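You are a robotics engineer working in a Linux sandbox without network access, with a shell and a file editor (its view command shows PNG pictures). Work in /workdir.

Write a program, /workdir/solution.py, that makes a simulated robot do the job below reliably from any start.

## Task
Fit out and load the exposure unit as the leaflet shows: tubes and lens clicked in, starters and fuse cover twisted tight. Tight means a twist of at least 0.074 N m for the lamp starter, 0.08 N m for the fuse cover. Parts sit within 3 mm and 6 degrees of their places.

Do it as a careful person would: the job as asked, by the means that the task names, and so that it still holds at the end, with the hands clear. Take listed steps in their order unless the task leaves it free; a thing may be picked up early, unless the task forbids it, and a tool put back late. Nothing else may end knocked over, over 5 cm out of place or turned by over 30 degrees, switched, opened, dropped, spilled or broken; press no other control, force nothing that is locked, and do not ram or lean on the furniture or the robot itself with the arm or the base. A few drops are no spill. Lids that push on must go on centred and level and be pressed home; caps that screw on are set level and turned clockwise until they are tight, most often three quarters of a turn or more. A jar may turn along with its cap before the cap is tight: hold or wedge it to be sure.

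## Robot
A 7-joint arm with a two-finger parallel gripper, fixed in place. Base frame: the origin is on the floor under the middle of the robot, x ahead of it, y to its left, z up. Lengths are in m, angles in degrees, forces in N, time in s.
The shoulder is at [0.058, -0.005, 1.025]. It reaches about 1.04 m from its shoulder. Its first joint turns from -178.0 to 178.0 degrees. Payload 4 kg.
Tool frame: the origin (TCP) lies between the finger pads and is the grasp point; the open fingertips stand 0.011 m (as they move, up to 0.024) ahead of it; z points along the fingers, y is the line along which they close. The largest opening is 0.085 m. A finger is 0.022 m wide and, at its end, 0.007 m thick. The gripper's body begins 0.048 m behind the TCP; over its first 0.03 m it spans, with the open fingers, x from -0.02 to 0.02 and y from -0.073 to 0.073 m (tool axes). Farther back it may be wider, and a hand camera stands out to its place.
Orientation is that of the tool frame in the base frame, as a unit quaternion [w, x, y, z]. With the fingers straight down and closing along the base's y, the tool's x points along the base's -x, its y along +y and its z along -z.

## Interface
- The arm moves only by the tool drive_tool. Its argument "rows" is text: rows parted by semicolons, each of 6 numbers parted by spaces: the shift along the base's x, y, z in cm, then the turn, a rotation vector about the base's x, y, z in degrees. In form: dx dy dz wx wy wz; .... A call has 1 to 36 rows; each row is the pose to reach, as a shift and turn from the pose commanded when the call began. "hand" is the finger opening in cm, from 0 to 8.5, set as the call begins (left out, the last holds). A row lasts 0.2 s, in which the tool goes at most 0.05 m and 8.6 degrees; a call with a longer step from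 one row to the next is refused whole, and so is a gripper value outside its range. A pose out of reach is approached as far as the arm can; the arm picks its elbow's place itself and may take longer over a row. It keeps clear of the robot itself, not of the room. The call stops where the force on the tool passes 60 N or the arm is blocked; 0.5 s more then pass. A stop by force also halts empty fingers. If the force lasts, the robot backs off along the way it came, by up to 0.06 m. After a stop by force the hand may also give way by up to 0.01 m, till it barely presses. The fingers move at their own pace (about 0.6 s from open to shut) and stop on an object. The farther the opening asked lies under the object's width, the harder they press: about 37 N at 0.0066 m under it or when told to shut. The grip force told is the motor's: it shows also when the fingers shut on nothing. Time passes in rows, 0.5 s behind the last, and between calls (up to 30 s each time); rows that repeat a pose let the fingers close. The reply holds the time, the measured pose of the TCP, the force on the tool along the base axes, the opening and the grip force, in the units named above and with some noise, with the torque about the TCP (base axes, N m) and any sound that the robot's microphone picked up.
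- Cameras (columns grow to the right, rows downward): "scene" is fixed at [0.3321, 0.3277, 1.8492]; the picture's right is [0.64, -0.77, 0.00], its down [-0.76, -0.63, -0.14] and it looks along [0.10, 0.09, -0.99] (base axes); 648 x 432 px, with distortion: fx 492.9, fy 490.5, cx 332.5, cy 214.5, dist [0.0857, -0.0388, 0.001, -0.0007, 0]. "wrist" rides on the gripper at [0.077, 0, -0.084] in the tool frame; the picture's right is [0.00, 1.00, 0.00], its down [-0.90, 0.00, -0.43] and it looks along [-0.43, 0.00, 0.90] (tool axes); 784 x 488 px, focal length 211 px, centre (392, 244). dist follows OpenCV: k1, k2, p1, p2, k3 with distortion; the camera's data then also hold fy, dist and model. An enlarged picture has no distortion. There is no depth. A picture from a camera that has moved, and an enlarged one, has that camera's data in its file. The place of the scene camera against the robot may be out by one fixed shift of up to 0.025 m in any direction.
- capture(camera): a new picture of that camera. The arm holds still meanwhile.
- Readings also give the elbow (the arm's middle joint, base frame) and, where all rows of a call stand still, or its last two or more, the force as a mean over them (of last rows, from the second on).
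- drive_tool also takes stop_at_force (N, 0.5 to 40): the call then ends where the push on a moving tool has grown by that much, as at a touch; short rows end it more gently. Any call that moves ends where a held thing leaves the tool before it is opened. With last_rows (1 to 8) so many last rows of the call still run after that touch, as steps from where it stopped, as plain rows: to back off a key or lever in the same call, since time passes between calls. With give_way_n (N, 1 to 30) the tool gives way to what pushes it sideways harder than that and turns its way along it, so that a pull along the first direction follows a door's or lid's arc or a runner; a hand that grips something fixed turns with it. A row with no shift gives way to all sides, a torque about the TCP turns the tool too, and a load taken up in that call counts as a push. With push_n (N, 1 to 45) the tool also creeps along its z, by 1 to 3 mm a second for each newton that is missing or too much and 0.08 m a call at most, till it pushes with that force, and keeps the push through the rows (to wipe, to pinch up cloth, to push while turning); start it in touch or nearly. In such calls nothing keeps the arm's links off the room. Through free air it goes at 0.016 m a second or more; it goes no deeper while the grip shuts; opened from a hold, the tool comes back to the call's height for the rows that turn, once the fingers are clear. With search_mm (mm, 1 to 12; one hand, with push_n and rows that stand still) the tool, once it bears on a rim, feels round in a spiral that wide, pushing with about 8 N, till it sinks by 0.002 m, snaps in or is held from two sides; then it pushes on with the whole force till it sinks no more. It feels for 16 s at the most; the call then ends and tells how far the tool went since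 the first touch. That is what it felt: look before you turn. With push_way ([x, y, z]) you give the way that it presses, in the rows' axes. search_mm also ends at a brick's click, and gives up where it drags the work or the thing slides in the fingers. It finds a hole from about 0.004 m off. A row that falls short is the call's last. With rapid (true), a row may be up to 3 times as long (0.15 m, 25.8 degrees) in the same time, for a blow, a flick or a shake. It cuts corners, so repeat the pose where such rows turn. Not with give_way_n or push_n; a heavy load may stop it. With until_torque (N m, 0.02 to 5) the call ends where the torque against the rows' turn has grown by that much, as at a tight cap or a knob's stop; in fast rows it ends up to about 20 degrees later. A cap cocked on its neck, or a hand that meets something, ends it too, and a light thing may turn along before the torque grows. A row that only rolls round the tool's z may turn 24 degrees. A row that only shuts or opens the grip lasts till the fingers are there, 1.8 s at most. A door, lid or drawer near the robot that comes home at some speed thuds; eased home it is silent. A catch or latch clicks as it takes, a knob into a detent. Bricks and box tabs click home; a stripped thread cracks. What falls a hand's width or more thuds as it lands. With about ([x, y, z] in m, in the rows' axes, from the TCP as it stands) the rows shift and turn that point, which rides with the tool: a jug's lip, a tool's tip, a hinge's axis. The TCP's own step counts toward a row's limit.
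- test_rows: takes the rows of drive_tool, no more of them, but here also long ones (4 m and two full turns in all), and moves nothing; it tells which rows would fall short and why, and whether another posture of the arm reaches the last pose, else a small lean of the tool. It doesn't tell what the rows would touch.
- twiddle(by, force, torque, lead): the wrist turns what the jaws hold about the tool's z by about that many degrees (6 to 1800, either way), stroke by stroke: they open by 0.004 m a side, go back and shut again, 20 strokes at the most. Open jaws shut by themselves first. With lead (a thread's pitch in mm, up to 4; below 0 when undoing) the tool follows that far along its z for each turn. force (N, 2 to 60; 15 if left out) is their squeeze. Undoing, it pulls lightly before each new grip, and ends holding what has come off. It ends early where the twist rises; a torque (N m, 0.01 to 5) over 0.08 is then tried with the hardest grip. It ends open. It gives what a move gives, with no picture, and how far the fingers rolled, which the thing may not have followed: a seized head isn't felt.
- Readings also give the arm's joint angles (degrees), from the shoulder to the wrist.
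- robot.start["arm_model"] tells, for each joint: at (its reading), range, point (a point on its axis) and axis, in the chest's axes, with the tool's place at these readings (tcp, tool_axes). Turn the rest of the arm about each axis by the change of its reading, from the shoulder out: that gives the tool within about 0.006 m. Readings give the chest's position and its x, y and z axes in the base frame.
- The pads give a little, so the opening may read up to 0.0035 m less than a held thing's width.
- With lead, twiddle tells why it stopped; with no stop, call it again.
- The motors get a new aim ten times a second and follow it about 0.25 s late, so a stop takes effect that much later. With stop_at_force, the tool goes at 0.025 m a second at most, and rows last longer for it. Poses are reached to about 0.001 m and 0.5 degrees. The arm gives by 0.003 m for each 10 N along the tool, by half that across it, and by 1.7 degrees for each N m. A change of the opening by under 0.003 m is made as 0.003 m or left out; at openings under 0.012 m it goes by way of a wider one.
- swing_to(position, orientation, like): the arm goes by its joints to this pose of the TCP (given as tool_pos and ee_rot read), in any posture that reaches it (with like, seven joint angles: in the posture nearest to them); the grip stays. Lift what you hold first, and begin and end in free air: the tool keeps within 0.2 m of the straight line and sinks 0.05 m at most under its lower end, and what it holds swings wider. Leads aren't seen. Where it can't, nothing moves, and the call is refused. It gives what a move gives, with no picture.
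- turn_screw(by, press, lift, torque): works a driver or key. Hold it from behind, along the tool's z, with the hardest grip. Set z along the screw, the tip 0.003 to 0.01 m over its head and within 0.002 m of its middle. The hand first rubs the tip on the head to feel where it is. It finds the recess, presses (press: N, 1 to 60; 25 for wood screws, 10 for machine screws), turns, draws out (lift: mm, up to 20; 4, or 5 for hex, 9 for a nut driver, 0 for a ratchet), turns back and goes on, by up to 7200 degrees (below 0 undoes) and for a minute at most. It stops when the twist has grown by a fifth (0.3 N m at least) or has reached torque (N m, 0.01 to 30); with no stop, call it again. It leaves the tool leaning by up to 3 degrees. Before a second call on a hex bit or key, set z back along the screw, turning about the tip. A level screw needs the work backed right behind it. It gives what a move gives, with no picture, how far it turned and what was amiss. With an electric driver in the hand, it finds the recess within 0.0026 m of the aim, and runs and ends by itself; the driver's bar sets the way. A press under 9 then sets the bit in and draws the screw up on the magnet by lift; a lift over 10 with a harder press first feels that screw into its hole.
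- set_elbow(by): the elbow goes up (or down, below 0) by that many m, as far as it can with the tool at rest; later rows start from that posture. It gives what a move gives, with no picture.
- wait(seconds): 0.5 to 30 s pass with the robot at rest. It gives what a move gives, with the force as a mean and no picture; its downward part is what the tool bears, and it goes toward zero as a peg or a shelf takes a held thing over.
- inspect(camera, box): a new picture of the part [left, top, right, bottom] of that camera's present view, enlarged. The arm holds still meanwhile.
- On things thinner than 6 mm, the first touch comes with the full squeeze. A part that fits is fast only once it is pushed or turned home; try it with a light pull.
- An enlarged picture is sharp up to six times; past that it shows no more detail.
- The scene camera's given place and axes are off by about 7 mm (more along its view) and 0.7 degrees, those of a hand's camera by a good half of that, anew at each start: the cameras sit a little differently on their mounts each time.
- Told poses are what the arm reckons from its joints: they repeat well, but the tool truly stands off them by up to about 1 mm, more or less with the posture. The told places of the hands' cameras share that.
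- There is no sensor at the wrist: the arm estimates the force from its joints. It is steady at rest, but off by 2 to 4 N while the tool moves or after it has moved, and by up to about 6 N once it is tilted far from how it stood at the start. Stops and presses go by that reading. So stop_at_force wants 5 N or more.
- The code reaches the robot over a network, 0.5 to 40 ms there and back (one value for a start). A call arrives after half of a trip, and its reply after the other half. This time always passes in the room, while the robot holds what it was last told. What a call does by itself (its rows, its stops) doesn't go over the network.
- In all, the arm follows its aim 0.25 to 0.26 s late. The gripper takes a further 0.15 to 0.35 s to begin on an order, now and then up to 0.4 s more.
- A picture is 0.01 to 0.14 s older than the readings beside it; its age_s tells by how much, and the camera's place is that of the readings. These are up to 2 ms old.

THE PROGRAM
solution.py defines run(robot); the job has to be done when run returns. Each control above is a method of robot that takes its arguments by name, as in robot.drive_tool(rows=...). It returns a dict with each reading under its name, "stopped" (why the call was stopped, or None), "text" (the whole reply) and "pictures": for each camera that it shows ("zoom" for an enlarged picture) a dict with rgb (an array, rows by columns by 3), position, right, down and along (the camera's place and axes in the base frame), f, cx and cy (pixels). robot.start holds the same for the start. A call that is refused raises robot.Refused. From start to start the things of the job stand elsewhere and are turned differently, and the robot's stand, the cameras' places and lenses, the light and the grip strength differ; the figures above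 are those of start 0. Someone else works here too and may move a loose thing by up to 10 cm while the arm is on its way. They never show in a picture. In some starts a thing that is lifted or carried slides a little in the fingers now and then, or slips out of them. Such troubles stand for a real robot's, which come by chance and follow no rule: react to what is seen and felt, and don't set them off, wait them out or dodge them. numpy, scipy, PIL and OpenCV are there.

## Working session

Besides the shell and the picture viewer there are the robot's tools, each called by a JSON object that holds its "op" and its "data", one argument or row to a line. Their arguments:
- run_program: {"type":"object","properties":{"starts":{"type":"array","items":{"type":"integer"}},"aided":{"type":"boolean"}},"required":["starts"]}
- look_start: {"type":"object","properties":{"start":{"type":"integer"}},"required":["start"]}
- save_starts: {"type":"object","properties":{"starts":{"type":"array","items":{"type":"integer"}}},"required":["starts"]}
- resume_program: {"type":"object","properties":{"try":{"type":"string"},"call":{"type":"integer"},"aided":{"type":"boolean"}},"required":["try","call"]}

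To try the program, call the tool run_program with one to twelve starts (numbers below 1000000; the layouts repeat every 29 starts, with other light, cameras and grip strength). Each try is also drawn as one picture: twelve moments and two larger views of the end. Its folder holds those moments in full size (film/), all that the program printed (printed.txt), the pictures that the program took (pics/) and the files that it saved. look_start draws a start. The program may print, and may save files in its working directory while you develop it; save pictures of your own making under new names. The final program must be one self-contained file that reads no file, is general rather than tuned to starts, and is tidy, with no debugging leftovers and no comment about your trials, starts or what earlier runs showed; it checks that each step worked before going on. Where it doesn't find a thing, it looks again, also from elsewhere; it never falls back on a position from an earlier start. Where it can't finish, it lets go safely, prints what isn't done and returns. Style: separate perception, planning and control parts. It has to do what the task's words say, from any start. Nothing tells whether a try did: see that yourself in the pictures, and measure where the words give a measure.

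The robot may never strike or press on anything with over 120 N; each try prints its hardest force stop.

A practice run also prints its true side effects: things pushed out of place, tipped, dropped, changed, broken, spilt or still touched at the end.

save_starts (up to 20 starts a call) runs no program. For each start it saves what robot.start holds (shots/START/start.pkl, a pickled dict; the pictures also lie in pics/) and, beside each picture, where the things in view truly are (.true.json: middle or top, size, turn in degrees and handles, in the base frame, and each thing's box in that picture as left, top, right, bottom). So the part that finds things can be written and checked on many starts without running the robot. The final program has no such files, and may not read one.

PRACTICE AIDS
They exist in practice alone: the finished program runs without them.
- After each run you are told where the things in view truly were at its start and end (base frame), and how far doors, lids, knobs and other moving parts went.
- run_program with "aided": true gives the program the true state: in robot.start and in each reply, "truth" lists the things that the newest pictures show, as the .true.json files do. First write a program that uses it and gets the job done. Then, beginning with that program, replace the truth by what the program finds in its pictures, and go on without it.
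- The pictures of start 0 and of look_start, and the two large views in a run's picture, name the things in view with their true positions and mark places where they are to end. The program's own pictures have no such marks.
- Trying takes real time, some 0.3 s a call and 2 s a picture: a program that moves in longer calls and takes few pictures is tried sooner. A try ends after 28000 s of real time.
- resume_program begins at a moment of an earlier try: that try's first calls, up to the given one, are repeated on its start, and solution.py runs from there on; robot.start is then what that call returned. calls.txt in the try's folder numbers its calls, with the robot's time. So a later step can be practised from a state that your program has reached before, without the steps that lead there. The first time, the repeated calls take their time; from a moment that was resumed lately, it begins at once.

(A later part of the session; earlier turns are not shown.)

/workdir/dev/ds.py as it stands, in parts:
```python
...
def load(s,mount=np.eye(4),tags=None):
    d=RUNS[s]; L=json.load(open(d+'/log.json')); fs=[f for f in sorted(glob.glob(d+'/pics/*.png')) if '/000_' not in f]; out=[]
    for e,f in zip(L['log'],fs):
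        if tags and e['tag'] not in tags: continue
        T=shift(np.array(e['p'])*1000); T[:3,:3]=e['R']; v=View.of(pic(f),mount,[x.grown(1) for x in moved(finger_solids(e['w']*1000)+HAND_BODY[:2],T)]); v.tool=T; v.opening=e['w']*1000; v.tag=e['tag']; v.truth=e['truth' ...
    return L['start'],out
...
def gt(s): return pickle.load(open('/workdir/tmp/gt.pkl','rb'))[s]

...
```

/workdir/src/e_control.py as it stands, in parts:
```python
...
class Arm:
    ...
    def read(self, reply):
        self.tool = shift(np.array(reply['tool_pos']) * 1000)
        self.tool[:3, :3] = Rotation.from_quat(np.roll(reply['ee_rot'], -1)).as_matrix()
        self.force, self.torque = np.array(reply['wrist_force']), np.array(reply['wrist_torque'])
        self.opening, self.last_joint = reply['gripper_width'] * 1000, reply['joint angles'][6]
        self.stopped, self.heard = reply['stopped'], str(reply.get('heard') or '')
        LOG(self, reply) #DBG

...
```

```bash
cd /workdir; cat src/e_control.py src/f_handling.py; for f in build dbg ds u3 u4 u5 u6 x1 fake; do echo "### $f"; cat dev/$f.py; done
```

```text
# =====================================================================================
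# Control
# =====================================================================================

WORK_AREA = ((-560, 660), (-264, 135))
TOUCH, HARDEST_PUSH = 6, 46


class Setback(Exception):
    """Something did not go as planned; the step can be tried again."""


class Arm:
    """The robot's arm and hand, in mm. aim is the pose last commanded, tool the pose last measured."""

    def __init__(self, robot):
        self.robot = robot
        self.read(robot.start)
        self.aim = self.tool

    def read(self, reply):
        self.tool = shift(np.array(reply['tool_pos']) * 1000)
        self.tool[:3, :3] = Rotation.from_quat(np.roll(reply['ee_rot'], -1)).as_matrix()
        self.force, self.torque = np.array(reply['wrist_force']), np.array(reply['wrist_torque'])
        self.opening, self.last_joint = reply['gripper_width'] * 1000, reply['joint angles'][6]
        self.stopped, self.heard = reply['stopped'], str(reply.get('heard') or '')
        LOG(self, reply) #DBG

    def follow(self, poses, opening=None, **options):
        """Drives through the poses. Tells whether it came to their end."""
        if opening is not None:
            options['hand'] = float(np.clip(opening / 10, 0, 8.5))
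        for first in range(0, len(poses), 36):
            batch = poses[first:first + 36]
            steps = [step_between(self.aim, pose) * np.repeat([0.1, 1], 3) for pose in batch]
            reply = self.robot.drive_tool(rows='; '.join(' '.join(f'{v:.3f}' for v in step) for step in steps), **options)
            self.read(reply)
            if self.stopped or 'out of reach' in reply['text']:
                self.aim = self.tool
                return False
            self.aim = batch[-1]
        return True

    def slide(self, goal, pace=10, **options):
        return self.follow(straight(self.aim, goal, pace, 0.8 * min(pace, 10)), **options)

    def set_hand(self, opening):
        self.follow([self.aim], opening)

    def miss(self, goal):
        step = step_between(self.tool, goal)
        return max(length(step[:3]), length(step[3:]) * 1.5)

    def settle_at(self, goal):
        """Takes out what is left of the way to a pose in free air."""
        for _ in range(2):
            if 1.5 < self.miss(goal) < 25:
                self.aim = self.tool
                self.slide(goal)
        return self.miss(goal) < 3

    def swing(self, goal):
        """Goes by the joints, into the posture that the planner reckons with."""
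        self.read(self.robot.swing_to(position=(place(goal) / 1000).tolist(), like=posture(goal)[1].tolist(),
                                      orientation=np.roll(Rotation.from_matrix(goal[:3, :3]).as_quat(), 1).tolist()))
        self.aim = self.tool

    def feel(self, goal, force=TOUCH):
        """Goes slowly toward a pose until something holds the tool up. Returns how far it still is."""
        for _ in range(4):
            before = self.tool
            if self.slide(goal, 3, stop_at_force=force) or length(place(self.tool) - place(before)) < 1.5:
                break
            if length(place(goal) - place(self.tool)) < 1.2:
                break
        return length(place(goal) - place(self.tool))


class Worker:
    """Looks, moves and fits, and keeps the picture of the world up to date."""

    def __init__(self, robot):
        self.robot, self.arm, self.world = robot, Arm(robot), None
        self.held = self.grip = None
        self.last_seen = {}
        self.lens = View.of(robot.start['pictures']['wrist'])
        self.rig = inverse(self.arm.tool) @ self.lens.camera
        self.mount, self.tint = np.eye(4), np.zeros(3)

    # ---- Getting about ----

    def cloud(self, opening=None):
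        """Points on the hand and on what it holds."""
        clouds = [hand_cloud(width) for width in {self.arm.opening, opening or self.arm.opening}]
        if self.held:
            clouds += [solid.shell(9) for solid in moved(self.held.kind.shape.solids, inverse(self.grip))]
        return np.vstack(clouds)

    def travel(self, goal, opening=None):
        arm = self.arm
        for again in (False, True):
            poses = route(arm.aim, arm.last_joint, goal, self.cloud(opening), self.world.obstacles(self.held),
                          28 if self.held else 42)
            arm.follow(poses, opening)
            self.check_grip()
            if arm.stopped:
                raise Setback(f'the arm was stopped on its way ({arm.stopped})')
            if arm.settle_at(goal):
                return
            if not again:
                self.change_posture(goal)
        raise Setback('the arm does not get there')

    def change_posture(self, goal):
        """Swings by the joints to high above a pose."""
        level = self.world.bench[2, 3] + 290
        self.arm.slide(eased(shift(Z * max(level - self.arm.aim[2, 3], 0)) @ self.arm.aim), 25)
        try:
            self.arm.swing(eased(shift(Z * max(level - goal[2, 3], 0)) @ goal))
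        except self.robot.Refused:
            self.arm.read(self.robot.set_elbow(by=0.3))
            self.arm.aim = self.arm.tool

    # ---- Looking ----

    def photograph(self, points):
        """An enlarged wrist picture that takes in the points."""
        self.lens.camera = self.arm.tool @ self.rig @ self.mount
        full = np.array(self.lens.rgb.shape[1::-1])
        pixels = np.clip(self.lens.project(points), 0, full)
        size = full * np.clip((np.ptp(pixels, axis=0) / full).max(), 1 / 6, 0.99)
        corner = np.clip((pixels.min(0) + pixels.max(0) - size) / 2, 0, full - size - 0.01)
        reply = self.robot.inspect(camera='wrist', box=[*corner.tolist(), *(corner + size).tolist()])
        hand = moved(finger_solids(self.arm.opening) + HAND_BODY[:2], self.arm.tool)
        SHOT(self, reply) #DBG
        return View.of(reply['pictures']['zoom'], self.mount, [solid.grown(1) for solid in hand], self.tint)

    def look(self, target, eye, points, facing=None):
        """Takes the camera to about an eye point and photographs the points round a target. Returns a list of views."""
        tool = viewpoint(target, eye, self.rig @ self.mount, self.arm.tool, self.world.obstacles(), self.cloud(), facing)
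        if tool is None:
            return []
        self.travel(tool)
        return [self.photograph(points)]

    def find_bench(self):
        """Finds the unit roughly in the scene picture, then makes sure of it with the wrist camera."""
        views = [View.of(self.robot.start['pictures']['scene'])]
        for turn in (40, -80, 120, -160):
            height = self.arm.tool[2, 3] if views is None else SHOULDER[2] - 275
            bench = bench_candidates(views, 0 * Z, 1000, [height], np.arange(0, 360, 4), 10)[0]
            self.world = World(bench)
            self.world.things.append(Thing(BLANK, bench))
            middle, corners = apply(bench, [50, -40, 20]), apply(bench, grid([-330, 430], [-220, 130], [0]))
            views = [view for x in (-60, 160) for view in self.look(middle, apply(bench, [x, -160, 400]), corners)]
            for rise, turns, cell in ((np.arange(-60, 61, 15), np.arange(-8, 9, 2), 6), (np.arange(-10, 11, 5), np.arange(-2, 3), 3)):
                bench = bench_candidates(views, place(bench), 12 * cell, bench[2, 3] + rise, heading(bench[:3, 0]) + turns, cell)[0]
            sightings = [locate_unit(bench, view, 12) for view in views]
            NOTE('bench', bench, [support(UNIT, seen, [view])[0] for seen, view in zip(sightings, views)]) #DBG
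            if any(support(UNIT, seen, [view])[0] > 0.45 for seen, view in zip(sightings, views)):
                self.world.bench = bench
                return
            self.arm.follow(straight(self.arm.aim, shift(60 * Z) @ spin(Z * turn, SHOULDER) @ self.arm.aim, 40))
            views += [View.of(self.robot.capture(camera='scene')['pictures']['scene'])]
        raise Setback('the exposure unit was not found')

    def calibrate(self):
        """Looks at the unit from all round, for its exact pose, the camera's mount and the light's colour."""
        bench, views = self.world.bench, []
        target = apply(bench, [55, 0, PANEL])
        outward = heading(target - SHOULDER)
        for side, slope, roll in ((0, 12, -110), (-60, 32, -100), (0, 40, 0), (0, 12, 0), (60, 32, 100), (0, 12, 110)):
            eye = target + 270 * (spin(Z * (outward + side)) @ spin(Y * -slope))[:3, 2]
            views += self.look(target, eye, ball(target, 125), outward + roll)
        sightings = [locate_unit(bench, view, 12) for view in views]
        for _ in range(2):
            supports = np.array([support(UNIT, seen, [view])[0] for seen, view in zip(sightings, views)])
            good = np.flatnonzero(supports > 0.8 * np.median(supports))
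            bench, mount = calibrate(bench, [views[k] for k in good], [sightings[k] for k in good])
            sightings = [locate_unit(view.camera @ inverse(view.camera @ mount) @ bench, view, 2) for view in views]
        for view in views:
            view.camera = view.camera @ mount
        NOTE('calibrated', bench, step_between(np.eye(4), mount), [support(UNIT, bench, [view])[0] for view in views]) #DBG
        self.world, self.mount, self.tint = World(bench), self.mount @ mount, tint_of(views, bench)

    def scan(self, region, height=290):
        """Pictures that cover a region of the bench."""
        bench, views = self.world.bench, []
        half = np.array([0.52, 0.42]) * height
        xs, ys = (spaced(min(low + h, (low + high) / 2), max(high - h, (low + high) / 2), 1.5 * h + 40) for (low, high), h in zip(region, half * [0.8, 0.9]))
        here = apply(inverse(bench), place(self.arm.tool))
        xs = xs[::-1] if here[0] > xs.mean() else xs
        for y in ys:
            for x in xs:
                views += self.look(apply(bench, [x, y, 0]), apply(bench, [x, y - 40, height]),
                                   apply(bench, grid(x + half[0] * np.r_[-1, 1], y + half[1] * np.r_[-1, 1], [0])),
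                                   heading(bench[:3, 1]))
            xs = xs[::-1]
        return views

    def survey(self, region, height=290, on_unit=False):
        """Looks over a region and renews what is known of the loose parts in it."""
        world = self.world
        views = self.scan(region, height)
        world.things = [thing for thing in world.things if thing.fitted or not inside(region, apply(inverse(world.bench), place(thing.pose)))]
        for kind in KINDS:
            wanted = kind.count - sum(thing.kind is kind for thing in world.things)
            if wanted:
                world.things += detect(kind, wanted, world.bench, views, world.fixtures, world.things, region, on_unit)
        NOTE('survey', self) #DBG

    # ---- Handling ----

    def check_grip(self):
        if self.held:
            self.held.pose = self.arm.tool @ inverse(self.grip)
            if self.arm.opening < GRIPS[self.held.kind].width - 4.5:
                self.forget(self.held)
                self.held = None
                raise Setback('the part has slipped out of the fingers')

    def forget(self, thing):
        self.world.things.remove(thing)
        self.last_seen[thing.kind] = apply(inverse(self.world.bench), place(thing.pose))
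### build
"""build.py [final | experiment.py]"""
import sys,glob
src=''.join(open(f).read() for f in sorted(glob.glob('/workdir/src/*.py')))
if sys.argv[1:]==['final']: src=''.join(l for l in src.splitlines(True) if '#DBG' not in l)
else:
    src+=open('/workdir/dev/dbg.py').read()
    for f in sys.argv[1:]: src+='\n'+open(f).read()
compile(src,'solution.py','exec'); open('/workdir/solution.py','w').write(src)
### dbg

import json as _json, time as _time, pickle as _pickle
np.set_printoptions(precision=2,suppress=True,linewidth=200)
_S=dict(call=0,pic=0,truth=None,shots=[],w=None)
_KN={'lamp tube':TUBE,'lamp starter':STARTER,'cartridge fuse':FUSE,'pilot lens':LENS,'fuse cover':COVER,'glass top':GLASS,'coated screen':SCREEN,'pressure pad':PAD,'ring weight':RING}
def DEBUG(*a): pass
def _b(T):
    w=_S['w']
    return T if w is None or w.world is None else inverse(w.world.bench)@T
def LOG(arm,reply):
    _S['call']+=1
    extra=[l for l in reply['text'].split('\n') if l.split(':')[0] not in ('t','tool_pos','ee_rot','wrist_force','wrist_torque','gripper_width','gripper_force','joint angles','elbow','chest position','chest axes',"joints allow a turn about the tool's z of",'mean force','stops so far')]
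    print('      #%d t%.0f'%(_S['call']-1,reply['t']),place(_b(arm.tool)).round(1),'F',arm.force.round(1),'T',arm.torque.round(3).tolist(),'w%.1f g%.0f'%(arm.opening,reply['gripper_force']),np.round(reply['joint angles']).astype(int),*extra)
def SHOT(w,reply):
    _S['call']+=1; _S['pic']+=1; _S['truth']=reply.get('truth'); _S['w']=w
    print('      #%d pic %d'%(_S['call']-1,_S['pic']))
    _S['shots'].append(dict(call=_S['call']-1,tool=w.arm.tool,opening=w.arm.opening,mount=w.mount,tint=w.tint,bench=w.world and w.world.bench,truth=_S['truth'],
        things=[(t.kind.name,t.pose,t.fitted,t is w.held) for t in (w.world.things if w.world else [])],grip=w.grip))
def DUMP(): _pickle.dump(_S['shots'],open('shots.pkl','wb'))
def TRUE(kind,pose,truth=None):
    l=[t for t in (truth or _S['truth'] or []) if _KN.get(t['name']) is kind]
    if not l: return ''
    t=min(l,key=lambda t:length(np.array(t['centre'])*1000-place(pose))); B=_S['w'].world.bench
    return 'err %s true tilt %s yaw %.0f'%(((place(pose)-np.array(t['centre'])*1000)@B[:3,:3]).round(1),t['tilt'],wrapped(t['yaw']-heading(B[:3,0])))
def _fmt(a):
    if isinstance(a,Thing):
        T=_b(a.pose); return '<%s %s ax %s s%.2f %s>'%(a.kind.name,place(T).round(1),T[:3,2].round(2) if not a.kind.square else (round(angle(T[:3,2],Z),1),round(float(wrapped(heading(T[:3,0]),90)),1)),a.score,TRUE(a.kind,a.pose))
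    if isinstance(a,Move):
        return 'move %s cost %.1f tilt %d->%d goal %s %s grip %s q7 %d->%d'%(a.thing.kind.name,a.cost,tilt(a.start@a.grip),tilt(a.goal@a.grip),place(_b(a.goal)).round(),'seat' if a.seat else 'stage',place(a.grip).round(1),posture(a.start@a.grip)[1][6],posture(a.goal@a.grip)[1][6])
    if isinstance(a,Worker):
        tr=[t for s in _S['shots'][::-1] for t in s['truth'] or []]; old=_S['truth']; _S['truth']=tr
        r=''.join('\n   '+_fmt(t) for t in a.world.things if not t.fitted); _S['truth']=old; return r
    if isinstance(a,np.ndarray) and a.shape==(4,4): return '%s yaw %.2f'%(place(a).round(1),heading(a[:3,0]))
    if isinstance(a,list) and a and isinstance(a[0],float): return str(np.array(a))
    if isinstance(a,float): return '%.2f'%a
    return str(a)
def NOTE(*a): print('*','[%.0f]'%_time.process_time(),*map(_fmt,a))
### ds
"""offline dataset access"""
import json,glob,os,sys,time,pickle
import numpy as np, cv2
_src=''.join(open(f).read() for f in sorted(glob.glob('/workdir/src/*.py')))
open('/tmp/sol_%d.py'%os.getuid(),'w').write(_src)
< truncated lines 280-290 >
        T=shift(np.array(e['p'])*1000); T[:3,:3]=e['R']; v=View.of(pic(f),mount,[x.grown(1) for x in moved(finger_solids(e['w']*1000)+HAND_BODY[:2],T)]); v.tool=T; v.opening=e['w']*1000; v.tag=e['tag']; v.truth=e['truth']; v.P=e['P'] and np.array(e['P'])*1000; v.name=f.split('runs/')[1]; out.append(v)
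    return L['start'],out
def draw(view,items,k=1.0,gamma=0.7,crop=None,blockers=(),label=''):
    im=(255*(view.rgb/255.)**gamma).astype(np.uint8)[...,::-1]; o=np.zeros(2)
    if crop is not None:
        P,r=crop; c=view.project(P); h=float(r*view.scale(P)); k=k/(2*h); o=c-h; n=int(round(2*h*k))
        im=cv2.warpAffine(im,np.array([[k,0,-o[0]*k],[0,k,-o[1]*k]]),(n,n),flags=cv2.INTER_CUBIC)
    else: im=cv2.warpAffine(im,np.array([[k,0,0],[0,k,0.]]),(int(im.shape[1]*k),int(im.shape[0]*k)),flags=cv2.INTER_CUBIC)
    for n,(shape,pose) in enumerate(items):
        P,_=shape.outline(pose,view.eye); P=P[view.shows(P,blockers)]
        for q in (view.project(P)-o)*k: cv2.circle(im,(int(q[0]*16),int(q[1]*16)),10,[(0,255,255),(255,0,255),(255,255,0),(0,128,255)][n%4],-1,cv2.LINE_AA,4)
    cv2.putText(im,label,(3,14),0,0.5,(0,0,255),1,cv2.LINE_AA)
    return im
def sheet(ims,cols,out='/workdir/tmp/m.png'):
    h=max(i.shape[0] for i in ims); w=max(i.shape[1] for i in ims); S=np.zeros((h*-(-len(ims)//cols),w*cols,3),np.uint8)
    for n,i in enumerate(ims): S[n//cols*h:n//cols*h+i.shape[0],n%cols*w:n%cols*w+i.shape[1]]=i
    cv2.imwrite(out,S)
def cal(s): return pickle.load(open('/workdir/tmp/cal.pkl','rb'))[s]
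def fitdims(make,dims,cases,spread=(3,3,3,3,3,3),reaches=(2,1,0.5,0.5),prior=3.):
    """cases: [pose,views,blockers]; fits shared dims and each pose"""
    keys=list(dims); x=np.array([dims[k] for k in keys],float); x0=x.copy(); n=len(keys)
    class Fixed(Shape):
        def __init__(s,sh): s.__dict__=dict(sh.__dict__)
    for reach in reaches:
        sh=make(**dict(zip(keys,x))); D=[]
        for k in range(n):
            for h in (1e-3,-1e-3):
                e=make(**dict(zip(keys,x+np.eye(n)[k]*h))).edges
                if e.shape==sh.edges.shape: D.append((e[:,:3]-sh.edges[:,:3])/h); break
            else: raise Exception(keys[k])
        from scipy.spatial import cKDTree
        tree=cKDTree(sh.edges[:,:3]); probes=[];Js=[]
        for c,case in enumerate(cases):
            pose,views,bl=case
            for v in views:
                p=Probe(v,sh,pose,reach,bl)
                if not p.count: continue
                idx=tree.query(apply(inverse(pose),p.points))[1]; J=np.zeros((p.count,n+6*len(cases)))
                for k in range(n): J[:,k]=((D[k][idx]@pose[:3,:3].T)*p.slope).sum(1)
                J[:,n+6*c:n+6*c+6]=p.motion(place(pose)); probes.append(p); Js.append(J)
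        sp=np.r_[np.full(n,prior),np.tile(spread,len(cases))]; st=solve(probes,Js,np.diag(1/sp),np.r_[x0-x,np.zeros(6*len(cases))]/sp); x=x+st[:n]
        for c,case in enumerate(cases): case[0]=stepped(case[0],st[n+6*c:n+6*c+6])
    r={k:round(float(a),2) for k,a in zip(keys,x)}; sh=make(**r); print(r,'support',np.array([support(sh,c[0],c[1],c[2])[0] for c in cases]))
    return sh
def tpose(t):
    """truth -> pose with z along the part's axis"""
    T=shift(np.array(t['centre'])*1000)@spin(Z*t['yaw'])
    if t['name']=='lamp tube': return T@spin(Y*90)
    return T@spin(X*t['tilt'])
KN={'lamp tube':TUBE,'lamp starter':STARTER,'cartridge fuse':FUSE,'pilot lens':LENS,'fuse cover':COVER,'glass top':GLASS,'coated screen':SCREEN,'pressure pad':PAD,'ring weight':RING}
def gt(s): return pickle.load(open('/workdir/tmp/gt.pkl','rb'))[s]

def DEBUG(*a): pass
def NOTE(*a): pass
def shots(run,mount=None,tint=None):
    d=glob.glob('/workdir/runs/'+run)[0]; L=pickle.load(open(d+'/shots.pkl','rb')); fs=sorted(glob.glob(d+'/pics/*_zoom.png'),key=lambda f:(int(os.path.basename(f).split('_')[0]),f)); assert len(L)==len(fs),(len(L),len(fs))
    class Lazy:
        def __len__(s): return len(L)
        log=L; files=fs
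        def __getitem__(s,k):
            if isinstance(k,slice): return [s[i] for i in range(len(L))[k]]
            e=L[k]; v=View.of(pic(fs[k]),e['mount'] if mount is None else mount,[x.grown(1) for x in moved(finger_solids(e['opening'])+HAND_BODY[:2],e['tool'])],e['tint'] if tint is None else tint); v.e=e; return v
    return Lazy()
def run_truth(V):
    out=[]
    for e in V.log:
        for t in e['truth'] or []:
            if t['name'] in KN and all(length(np.array(t['centre'])-u['centre'])>0.006 for u in out): out.append(t)
    return out
### u3
from ds import *
for k,g in GRIPS.items(): print(k.name,len(g.costs),g.costs.min(),np.median(g.costs))
def world_of(s):
    tr=json.load(open(f'/workdir/shots/{s}/pics/000_scene.true.json')); tr=tr if isinstance(tr,list) else tr['things']
    tw=json.load(open(f'/workdir/shots/{s}/pics/000_wrist.true.json')); tw=tw if isinstance(tw,list) else tw['things']
    tr=tr+[t for t in tw if all(t['centre']!=u['centre'] for u in tr)]
    W=World(truth_bench(tr))
    for t in tr:
        if t['name'] in KN:
            k=KN[t['name']]; T=tpose(t)
            if k is not TUBE: T=shift(0.5*Z)@T
            if k is GLASS: T=shift(place(T))@spin(Z*heading(W.bench[:3,0]))
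            W.things.append(Thing(k,T))
    return W
if __name__=='__main__':
  for s in map(int,sys.argv[1:]):
    W=world_of(s); out=[]; t0=time.process_time()
    for seat in SEATS:
        c=[t for t in W.things if t.kind is seat.kind and not t.fitted]
        if not c: out.append('-'); continue
        o=seat.kind.name.split()[-1][:4]+':'
        for n in range(4):
            m=cheapest(Planner(W,t).toward(seat) for t in c)
            if m is None: o+='NONE'; W.things.remove(c[0]); break
            o+='%s%.1f(%d,%d)'%('' if m.seat else 'S' if m.goal[2,2]**2>0.9 else 'L',m.cost,tilt(m.start@m.grip),tilt(m.goal@m.grip)); m.thing.pose=m.goal; c=[m.thing]
            if m.seat: m.thing.fitted=True; break
        out.append(o)
    print(s,'%.0fs'%(time.process_time()-t0),' '.join(out),flush=True)
### u4
from ds import *
for s in range(58,70):
    V=shots('013_start%d'%s); B0=truth_bench(run_truth(V)); t=time.process_time()
    b,q=sight_bench(V.log[0]['bench'],V[:2]); views=V[2:8]; bench=b
    sightings = [locate_unit(bench, [view], 12) for view in views]
    for _ in range(2):
        supports = np.array([support(UNIT, seen, [view])[0] for seen, view in zip(sightings, views)])
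        good = np.flatnonzero(supports > 0.8 * np.median(supports))
        bench, mount = calibrate(bench, [views[k] for k in good], [sightings[k] for k in good])
        sightings = [locate_unit(view.camera @ inverse(view.camera @ mount) @ bench, [view], 2) for view in views]
    for view in views: view.camera = view.camera @ mount
    print(s,step_between(B0,b)[[0,1,2,5]],'%.2f'%q,step_between(B0,bench)[[0,1,2,5]],step_between(np.eye(4),mount),np.array([support(UNIT, bench, [view])[0] for view in views]),'%.1fs'%(time.process_time()-t))
    pickle.dump((bench,mount,tint_of(views,bench)),open('/workdir/tmp/cal%d.pkl'%s,'wb'))
### u5
import ds
from ds import *
if os.environ.get('V'): ds.DEBUG=lambda k,seed,fits: print('    ',k.name,seed,np.array([f[0] for f in fits]))
ims=[]
for s in map(int,sys.argv[1:]) if sys.argv[1:] else range(58,70):
    B,M,tint=pickle.load(open('/workdir/tmp/cal%d.pkl'%s,'rb')); V=shots('0*_start%d'%s,M,tint); sv=V[8:20]; tr=run_truth(V)
    things=[]; fx=World(B).fixtures; out=[]; t0=time.process_time()
    for k in KINDS:
        f=detect(k,k.count,B,sv,fx,things,WORK_AREA); things+=f; G=[t for t in tr if KN[t['name']] is k]; o=[]; hit=[]
        for th in f:
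            t=min(G,key=lambda t:length(np.array(t['centre'])*1000-place(th.pose))); T=tpose(t); e=length((place(T)-place(th.pose)+Z*(-1-7.5*(k is GLASS and 0)))); hit.append(t if e<15 else None)
            a=abs(angle(th.pose[:3,2],Z)-t['tilt']) if k not in REVERSIBLE else 0
            o.append('%.2f'%th.score+('(%.0fmm %.0fd)'%(e,a) if e>3 or a>6 else ''))
            if e>3 or a>6 or th.score<0.6: ims.append(draw(best_views(sv,place(th.pose),fx)[0],[(k.shape,th.pose)],310,0.8,(place(th.pose),max(k.shape.radius*1.4,30)),label='%d %s %s'%(s,k.name[-5:],o[-1])))
        for t in G:
            if t not in hit: ims.append(draw(best_views(sv,place(tpose(t)),[])[0],[],310,0.8,(place(tpose(t)),max(k.shape.radius*1.4,30)),label='%d missed %s'%(s,k.name[-5:])))
        out.append(k.name.split()[-1][:5]+' '+' '.join(o)+' MISSING'*(k.count-len(f)))
    print(s,'%.0fs'%(time.process_time()-t0),' | '.join(out),flush=True)
if ims: sheet(ims[:30],6)
### u6
from ds import *
ims=[]
for s in (4,0,2,8,11,21):
    B,M=cal(s); tr,vs=load(s,M,tags=['pilot lens']); T=[T for n,T,q in gt(s) if n=='pilot lens'][0]
    ims.append(draw(vs[0],[],300,0.8,(place(T),20),label=str(s))); ims.append(draw(vs[0],[(LENS.shape,T)],300,0.8,(place(T),20),label=str(s)))
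print([t for t in tr if t['name'] in ('pilot lens','glass top')])
V=shots('013_start62',*pickle.load(open('/workdir/tmp/cal62.pkl','rb'))[1:]); P=np.array([116,710,749.])
for v in V[8:20]:
    if v.frames(P[None])[0]: ims.append(draw(v,[],300,0.8,(P,20)))
sheet(ims,6)
# paint statistics at true poses
rows={}
for s in range(58,70):
    B,M,tint=pickle.load(open('/workdir/tmp/cal%d.pkl'%s,'rb')); V=shots('0*_start%d'%s,M,tint); sv=V[8:20]; fx=World(B).fixtures
    for t in run_truth(V):
        k=KN[t['name']]
        if t['tilt']>5 or k is TUBE: continue
        T=shift(-Z)@tpose(t)
        for v in best_views(sv,place(T),fx,2):
            p,a,c=k.shape.skin(T,v.eye); seen=v.shows(p,fx)
            for paint in set(c[seen]):
                m=seen&(c==paint)
                if m.sum()>8: rows.setdefault((k.name,paint),[]).append(np.median(hues(v.colours(p[m]))-tint,0))
for (n,p),r in sorted(rows.items()): r=np.array(r); print(n,p,len(r),'model',PAINTS[p],'min',r.min(0),'med',np.median(r,0),'max',r.max(0))
### x1
def run(robot):
    w=Worker(robot); _S['w']=w
    try:
        w.find_bench(); w.calibrate(); w.survey(WORK_AREA)
    finally: DUMP()
### fake
"""kinematic fake robot to catch coding errors (pictures are the start's)"""
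import sys,pickle,numpy as np
sys.path.insert(0,'/workdir'); import solution as S
from scipy.spatial.transform import Rotation
class R:
    class Refused(Exception): pass
    def __init__(s,n):
        s.start=pickle.load(open(f'/workdir/shots/{n}/start.pkl','rb')); s.T=S.Arm(s).tool; s.w=0.085; s.rig=S.inverse(s.T)@S.View.of(s.start['pictures']['wrist']).camera
    def rep(s):
        r=dict(s.start); r.update(tool_pos=s.T[:3,3]/1000,ee_rot=np.roll(Rotation.from_matrix(s.T[:3,:3]).as_quat(),1),gripper_width=s.w,text=''); r['joint angles']=S.posture(s.T)[1]; return r
    def drive_tool(s,rows,hand=None,**k):
        a=np.array([[float(x) for x in r.split()] for r in rows.split(';')]); assert len(a)<=36
        P=[s.T]+[S.stepped(s.T,r*[10,10,10,1,1,1]) for r in a]
        for p,q in zip(P,P[1:]):
            d=S.step_between(p,q); assert S.length(d[:3])<=50 and S.length(d[3:])<=8.6,d
        s.T=P[-1]
        if hand is not None: s.w=hand/100
        return s.rep()
    def inspect(s,camera,box):
        p=dict(s.start['pictures']['wrist']); C=s.T@s.rig; k=784/(box[2]-box[0]); print('   zoom %.1f'%k,np.round(box))
        p.update(position=C[:3,3]/1000,right=C[:3,0],down=C[:3,1],along=C[:3,2],f=p['f']*k,cx=(p['cx']-box[0])*k,cy=(p['cy']-box[1])*k); return dict(pictures=dict(zoom=p))
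r=R(int(sys.argv[1])); w=S.Worker(r); S._S['w']=w
b=S.bench_candidates([S.View.of(r.start['pictures']['scene'])],0*S.Z,1000,[750],np.arange(0,360,4),10)[0]; w.world=S.World(b); w.world.things.append(S.Thing(S.BLANK,b))
middle, corners = S.apply(b, [50, -40, 20]), S.apply(b, S.grid([-330, 430], [-220, 130], [0]))
views = [view for x in (-60, 160) for view in w.look(middle, S.apply(b, [x, -160, 400]), corners)]
try: w.calibrate()
except Exception as e: print(repr(e))
w.world=S.World(b); w.mount=np.eye(4); w.scan(S.WORK_AREA)
import time; print(time.process_time())
```

View /workdir/start0/pics/000_scene.png

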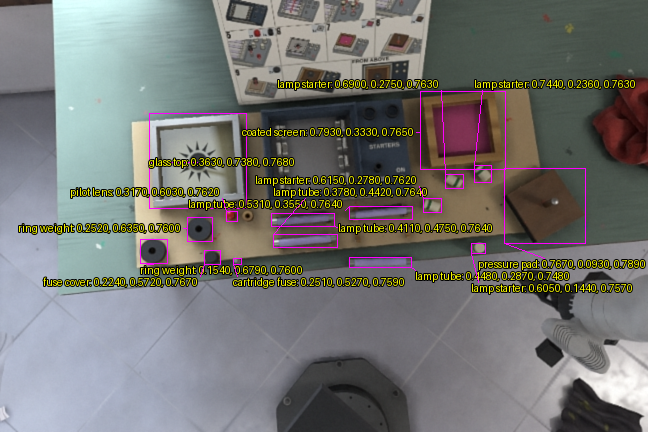

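```bash
cd /workdir; export OMP_NUM_THREADS=1 OPENBLAS_NUM_THREADS=1; sed -n 5,18p dev/ds.py
python - <<'E'
import re
s=open('dev/u6.py').read()
s=s.replace("tr,vs=load(s,M,tags=['pilot lens']); T=[T for n,T,q in gt(s) if n=='pilot lens'][0]\n","tr,vs=load(s,M,tags=['pilot lens']); T=[T for n,T,q in gt(s) if n=='pilot lens']\n    if not (vs and T): continue\n    T=T[0]\n")
open('dev/u6.py','w').write(s)
E
cd dev; rm -f ../tmp/m.png; python u6.py
```

```text
open('/tmp/sol_%d.py'%os.getuid(),'w').write(_src)
exec(compile(_src,'/tmp/sol_%d.py'%os.getuid(),'exec'))
np.set_printoptions(precision=2,suppress=True,linewidth=170)
RUNS={int(d.split('start')[1]):d for d in sorted(glob.glob('/workdir/runs/01[01]_start*'))}
def pic(f):
    j=json.load(open(f[:-4]+'.json')); j['rgb']=cv2.imread(f)[...,::-1]; return j
def truth_bench(tr):
    t=[t for t in tr if t['name']=='glass top'][0]; T=shift(np.array(t['centre'])*1000)@spin(Z*t['yaw'])@shift(254.3,-12.4,0); T[2,3]=752; return T
def load(s,mount=np.eye(4),tags=None):
    d=RUNS[s]; L=json.load(open(d+'/log.json')); fs=[f for f in sorted(glob.glob(d+'/pics/*.png')) if '/000_' not in f]; out=[]
    for e,f in zip(L['log'],fs):
        if tags and e['tag'] not in tags: continue
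        T=shift(np.array(e['p'])*1000); T[:3,:3]=e['R']; v=View.of(pic(f),mount,[x.grown(1) for x in moved(finger_solids(e['w']*1000)+HAND_BODY[:2],T)]); v.tool=T; v.opening=e['w']*1000; v.tag=e['tag']; v.truth=e['truth']; v.P=e['P'] and np.array(e['P'])*1000; v.name=f.split('runs/')[1]; out.append(v)
    return L['start'],out
[{'name': 'glass top', 'centre': [0.679, 0.315, 0.768], 'size': [0.194, 0.194, 0.017], 'yaw': -90.0, 'tilt': 0, 'foot_top_z': [0.76, 0.777]}, {'name': 'pilot lens', 'centre': [0.676, 0.191, 0.762], 'size': [0.021, 0.021, 0.02], 'yaw': 101.0, 'tilt': 0, 'foot_top_z': [0.752, 0.772]}]
fuse 9 21 model [ 0.03 -0.05  0.    0.06  0.1   0.7 ] min [-0.02 -0.23 -0.5 ] med [ 0.09 -0.17 -0.07] max [ 0.13 -0.02  0.7 ]
fuse 10 21 model [ 0.01 -0.03  0.4   0.04  0.05  0.35] min [-0.01 -0.16 -0.33] med [ 0.06 -0.1   0.24] max [0.09 0.   0.54]
fuse cover 8 18 model [ 0.    0.01 -0.75  0.05  0.07  0.45] min [-0.03 -0.09 -0.8 ] med [ 0.03 -0.04 -0.59] max [ 0.07  0.05 -0.22]
glass top 8 23 model [ 0.    0.01 -0.75  0.05  0.07  0.45] min [-0.03 -0.01 -0.94] med [-0.01  0.02 -0.63] max [ 0.01  0.05 -0.41]
glass top 10 23 model [ 0.01 -0.03  0.4   0.04  0.05  0.35] min [-0.01 -0.05  0.25] med [ 0.   -0.01  0.42] max [0.02 0.01 0.61]
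pilot lens 4 22 model [ 1.1  -0.08 -0.4   0.45  0.16  0.6 ] min [ 0.78 -0.21 -0.63] med [ 1.02 -0.07 -0.4 ] max [ 1.49  0.   -0.26]
pressure pad 6 20 model [ 0.25 -0.22 -0.46  0.05  0.06  0.35] min [ 0.23 -0.26 -0.62] med [ 0.26 -0.23 -0.52] max [ 0.27 -0.21 -0.4 ]
pressure pad 8 6 model [ 0.    0.01 -0.75  0.05  0.07  0.45] min [ 0.05 -0.13 -1.37] med [ 0.06 -0.04 -1.24] max [ 0.11  0.   -1.09]
pressure pad 9 15 model [ 0.03 -0.05  0.    0.06  0.1   0.7 ] min [ 0.2  -0.25 -1.02] med [ 0.23 -0.21 -0.84] max [ 0.26 -0.16 -0.71]
ring weight 8 38 model [ 0.    0.01 -0.75  0.05  0.07  0.45] min [-0.05  0.01 -0.53] med [-0.02  0.05 -0.31] max [-0.01  0.09 -0.05]
screen 5 22 model [ 0.81  0.4  -0.35  0.15  0.11  0.5 ] min [ 0.76  0.37 -0.43] med [ 0.79  0.39 -0.25] max [ 0.84  0.41 -0.09]
screen 7 22 model [ 0.27 -0.43 -0.2   0.08  0.08  0.5 ] min [ 0.26 -0.44 -0.38] med [ 0.29 -0.42 -0.28] max [ 0.3  -0.4  -0.14]
starter 1 4 model [ 0.05 -0.14  0.3   0.04  0.04  0.4 ] min [ 0.05 -0.17 -0.02] med [ 0.06 -0.15  0.23] max [ 0.07 -0.13  0.44]
starter 2 3 model [-0.55 -0.41 -0.5   0.2   0.12  0.45] min [-0.41 -0.42 -0.83] med [-0.23 -0.35 -0.7 ] max [-0.09 -0.32 -0.53]
```

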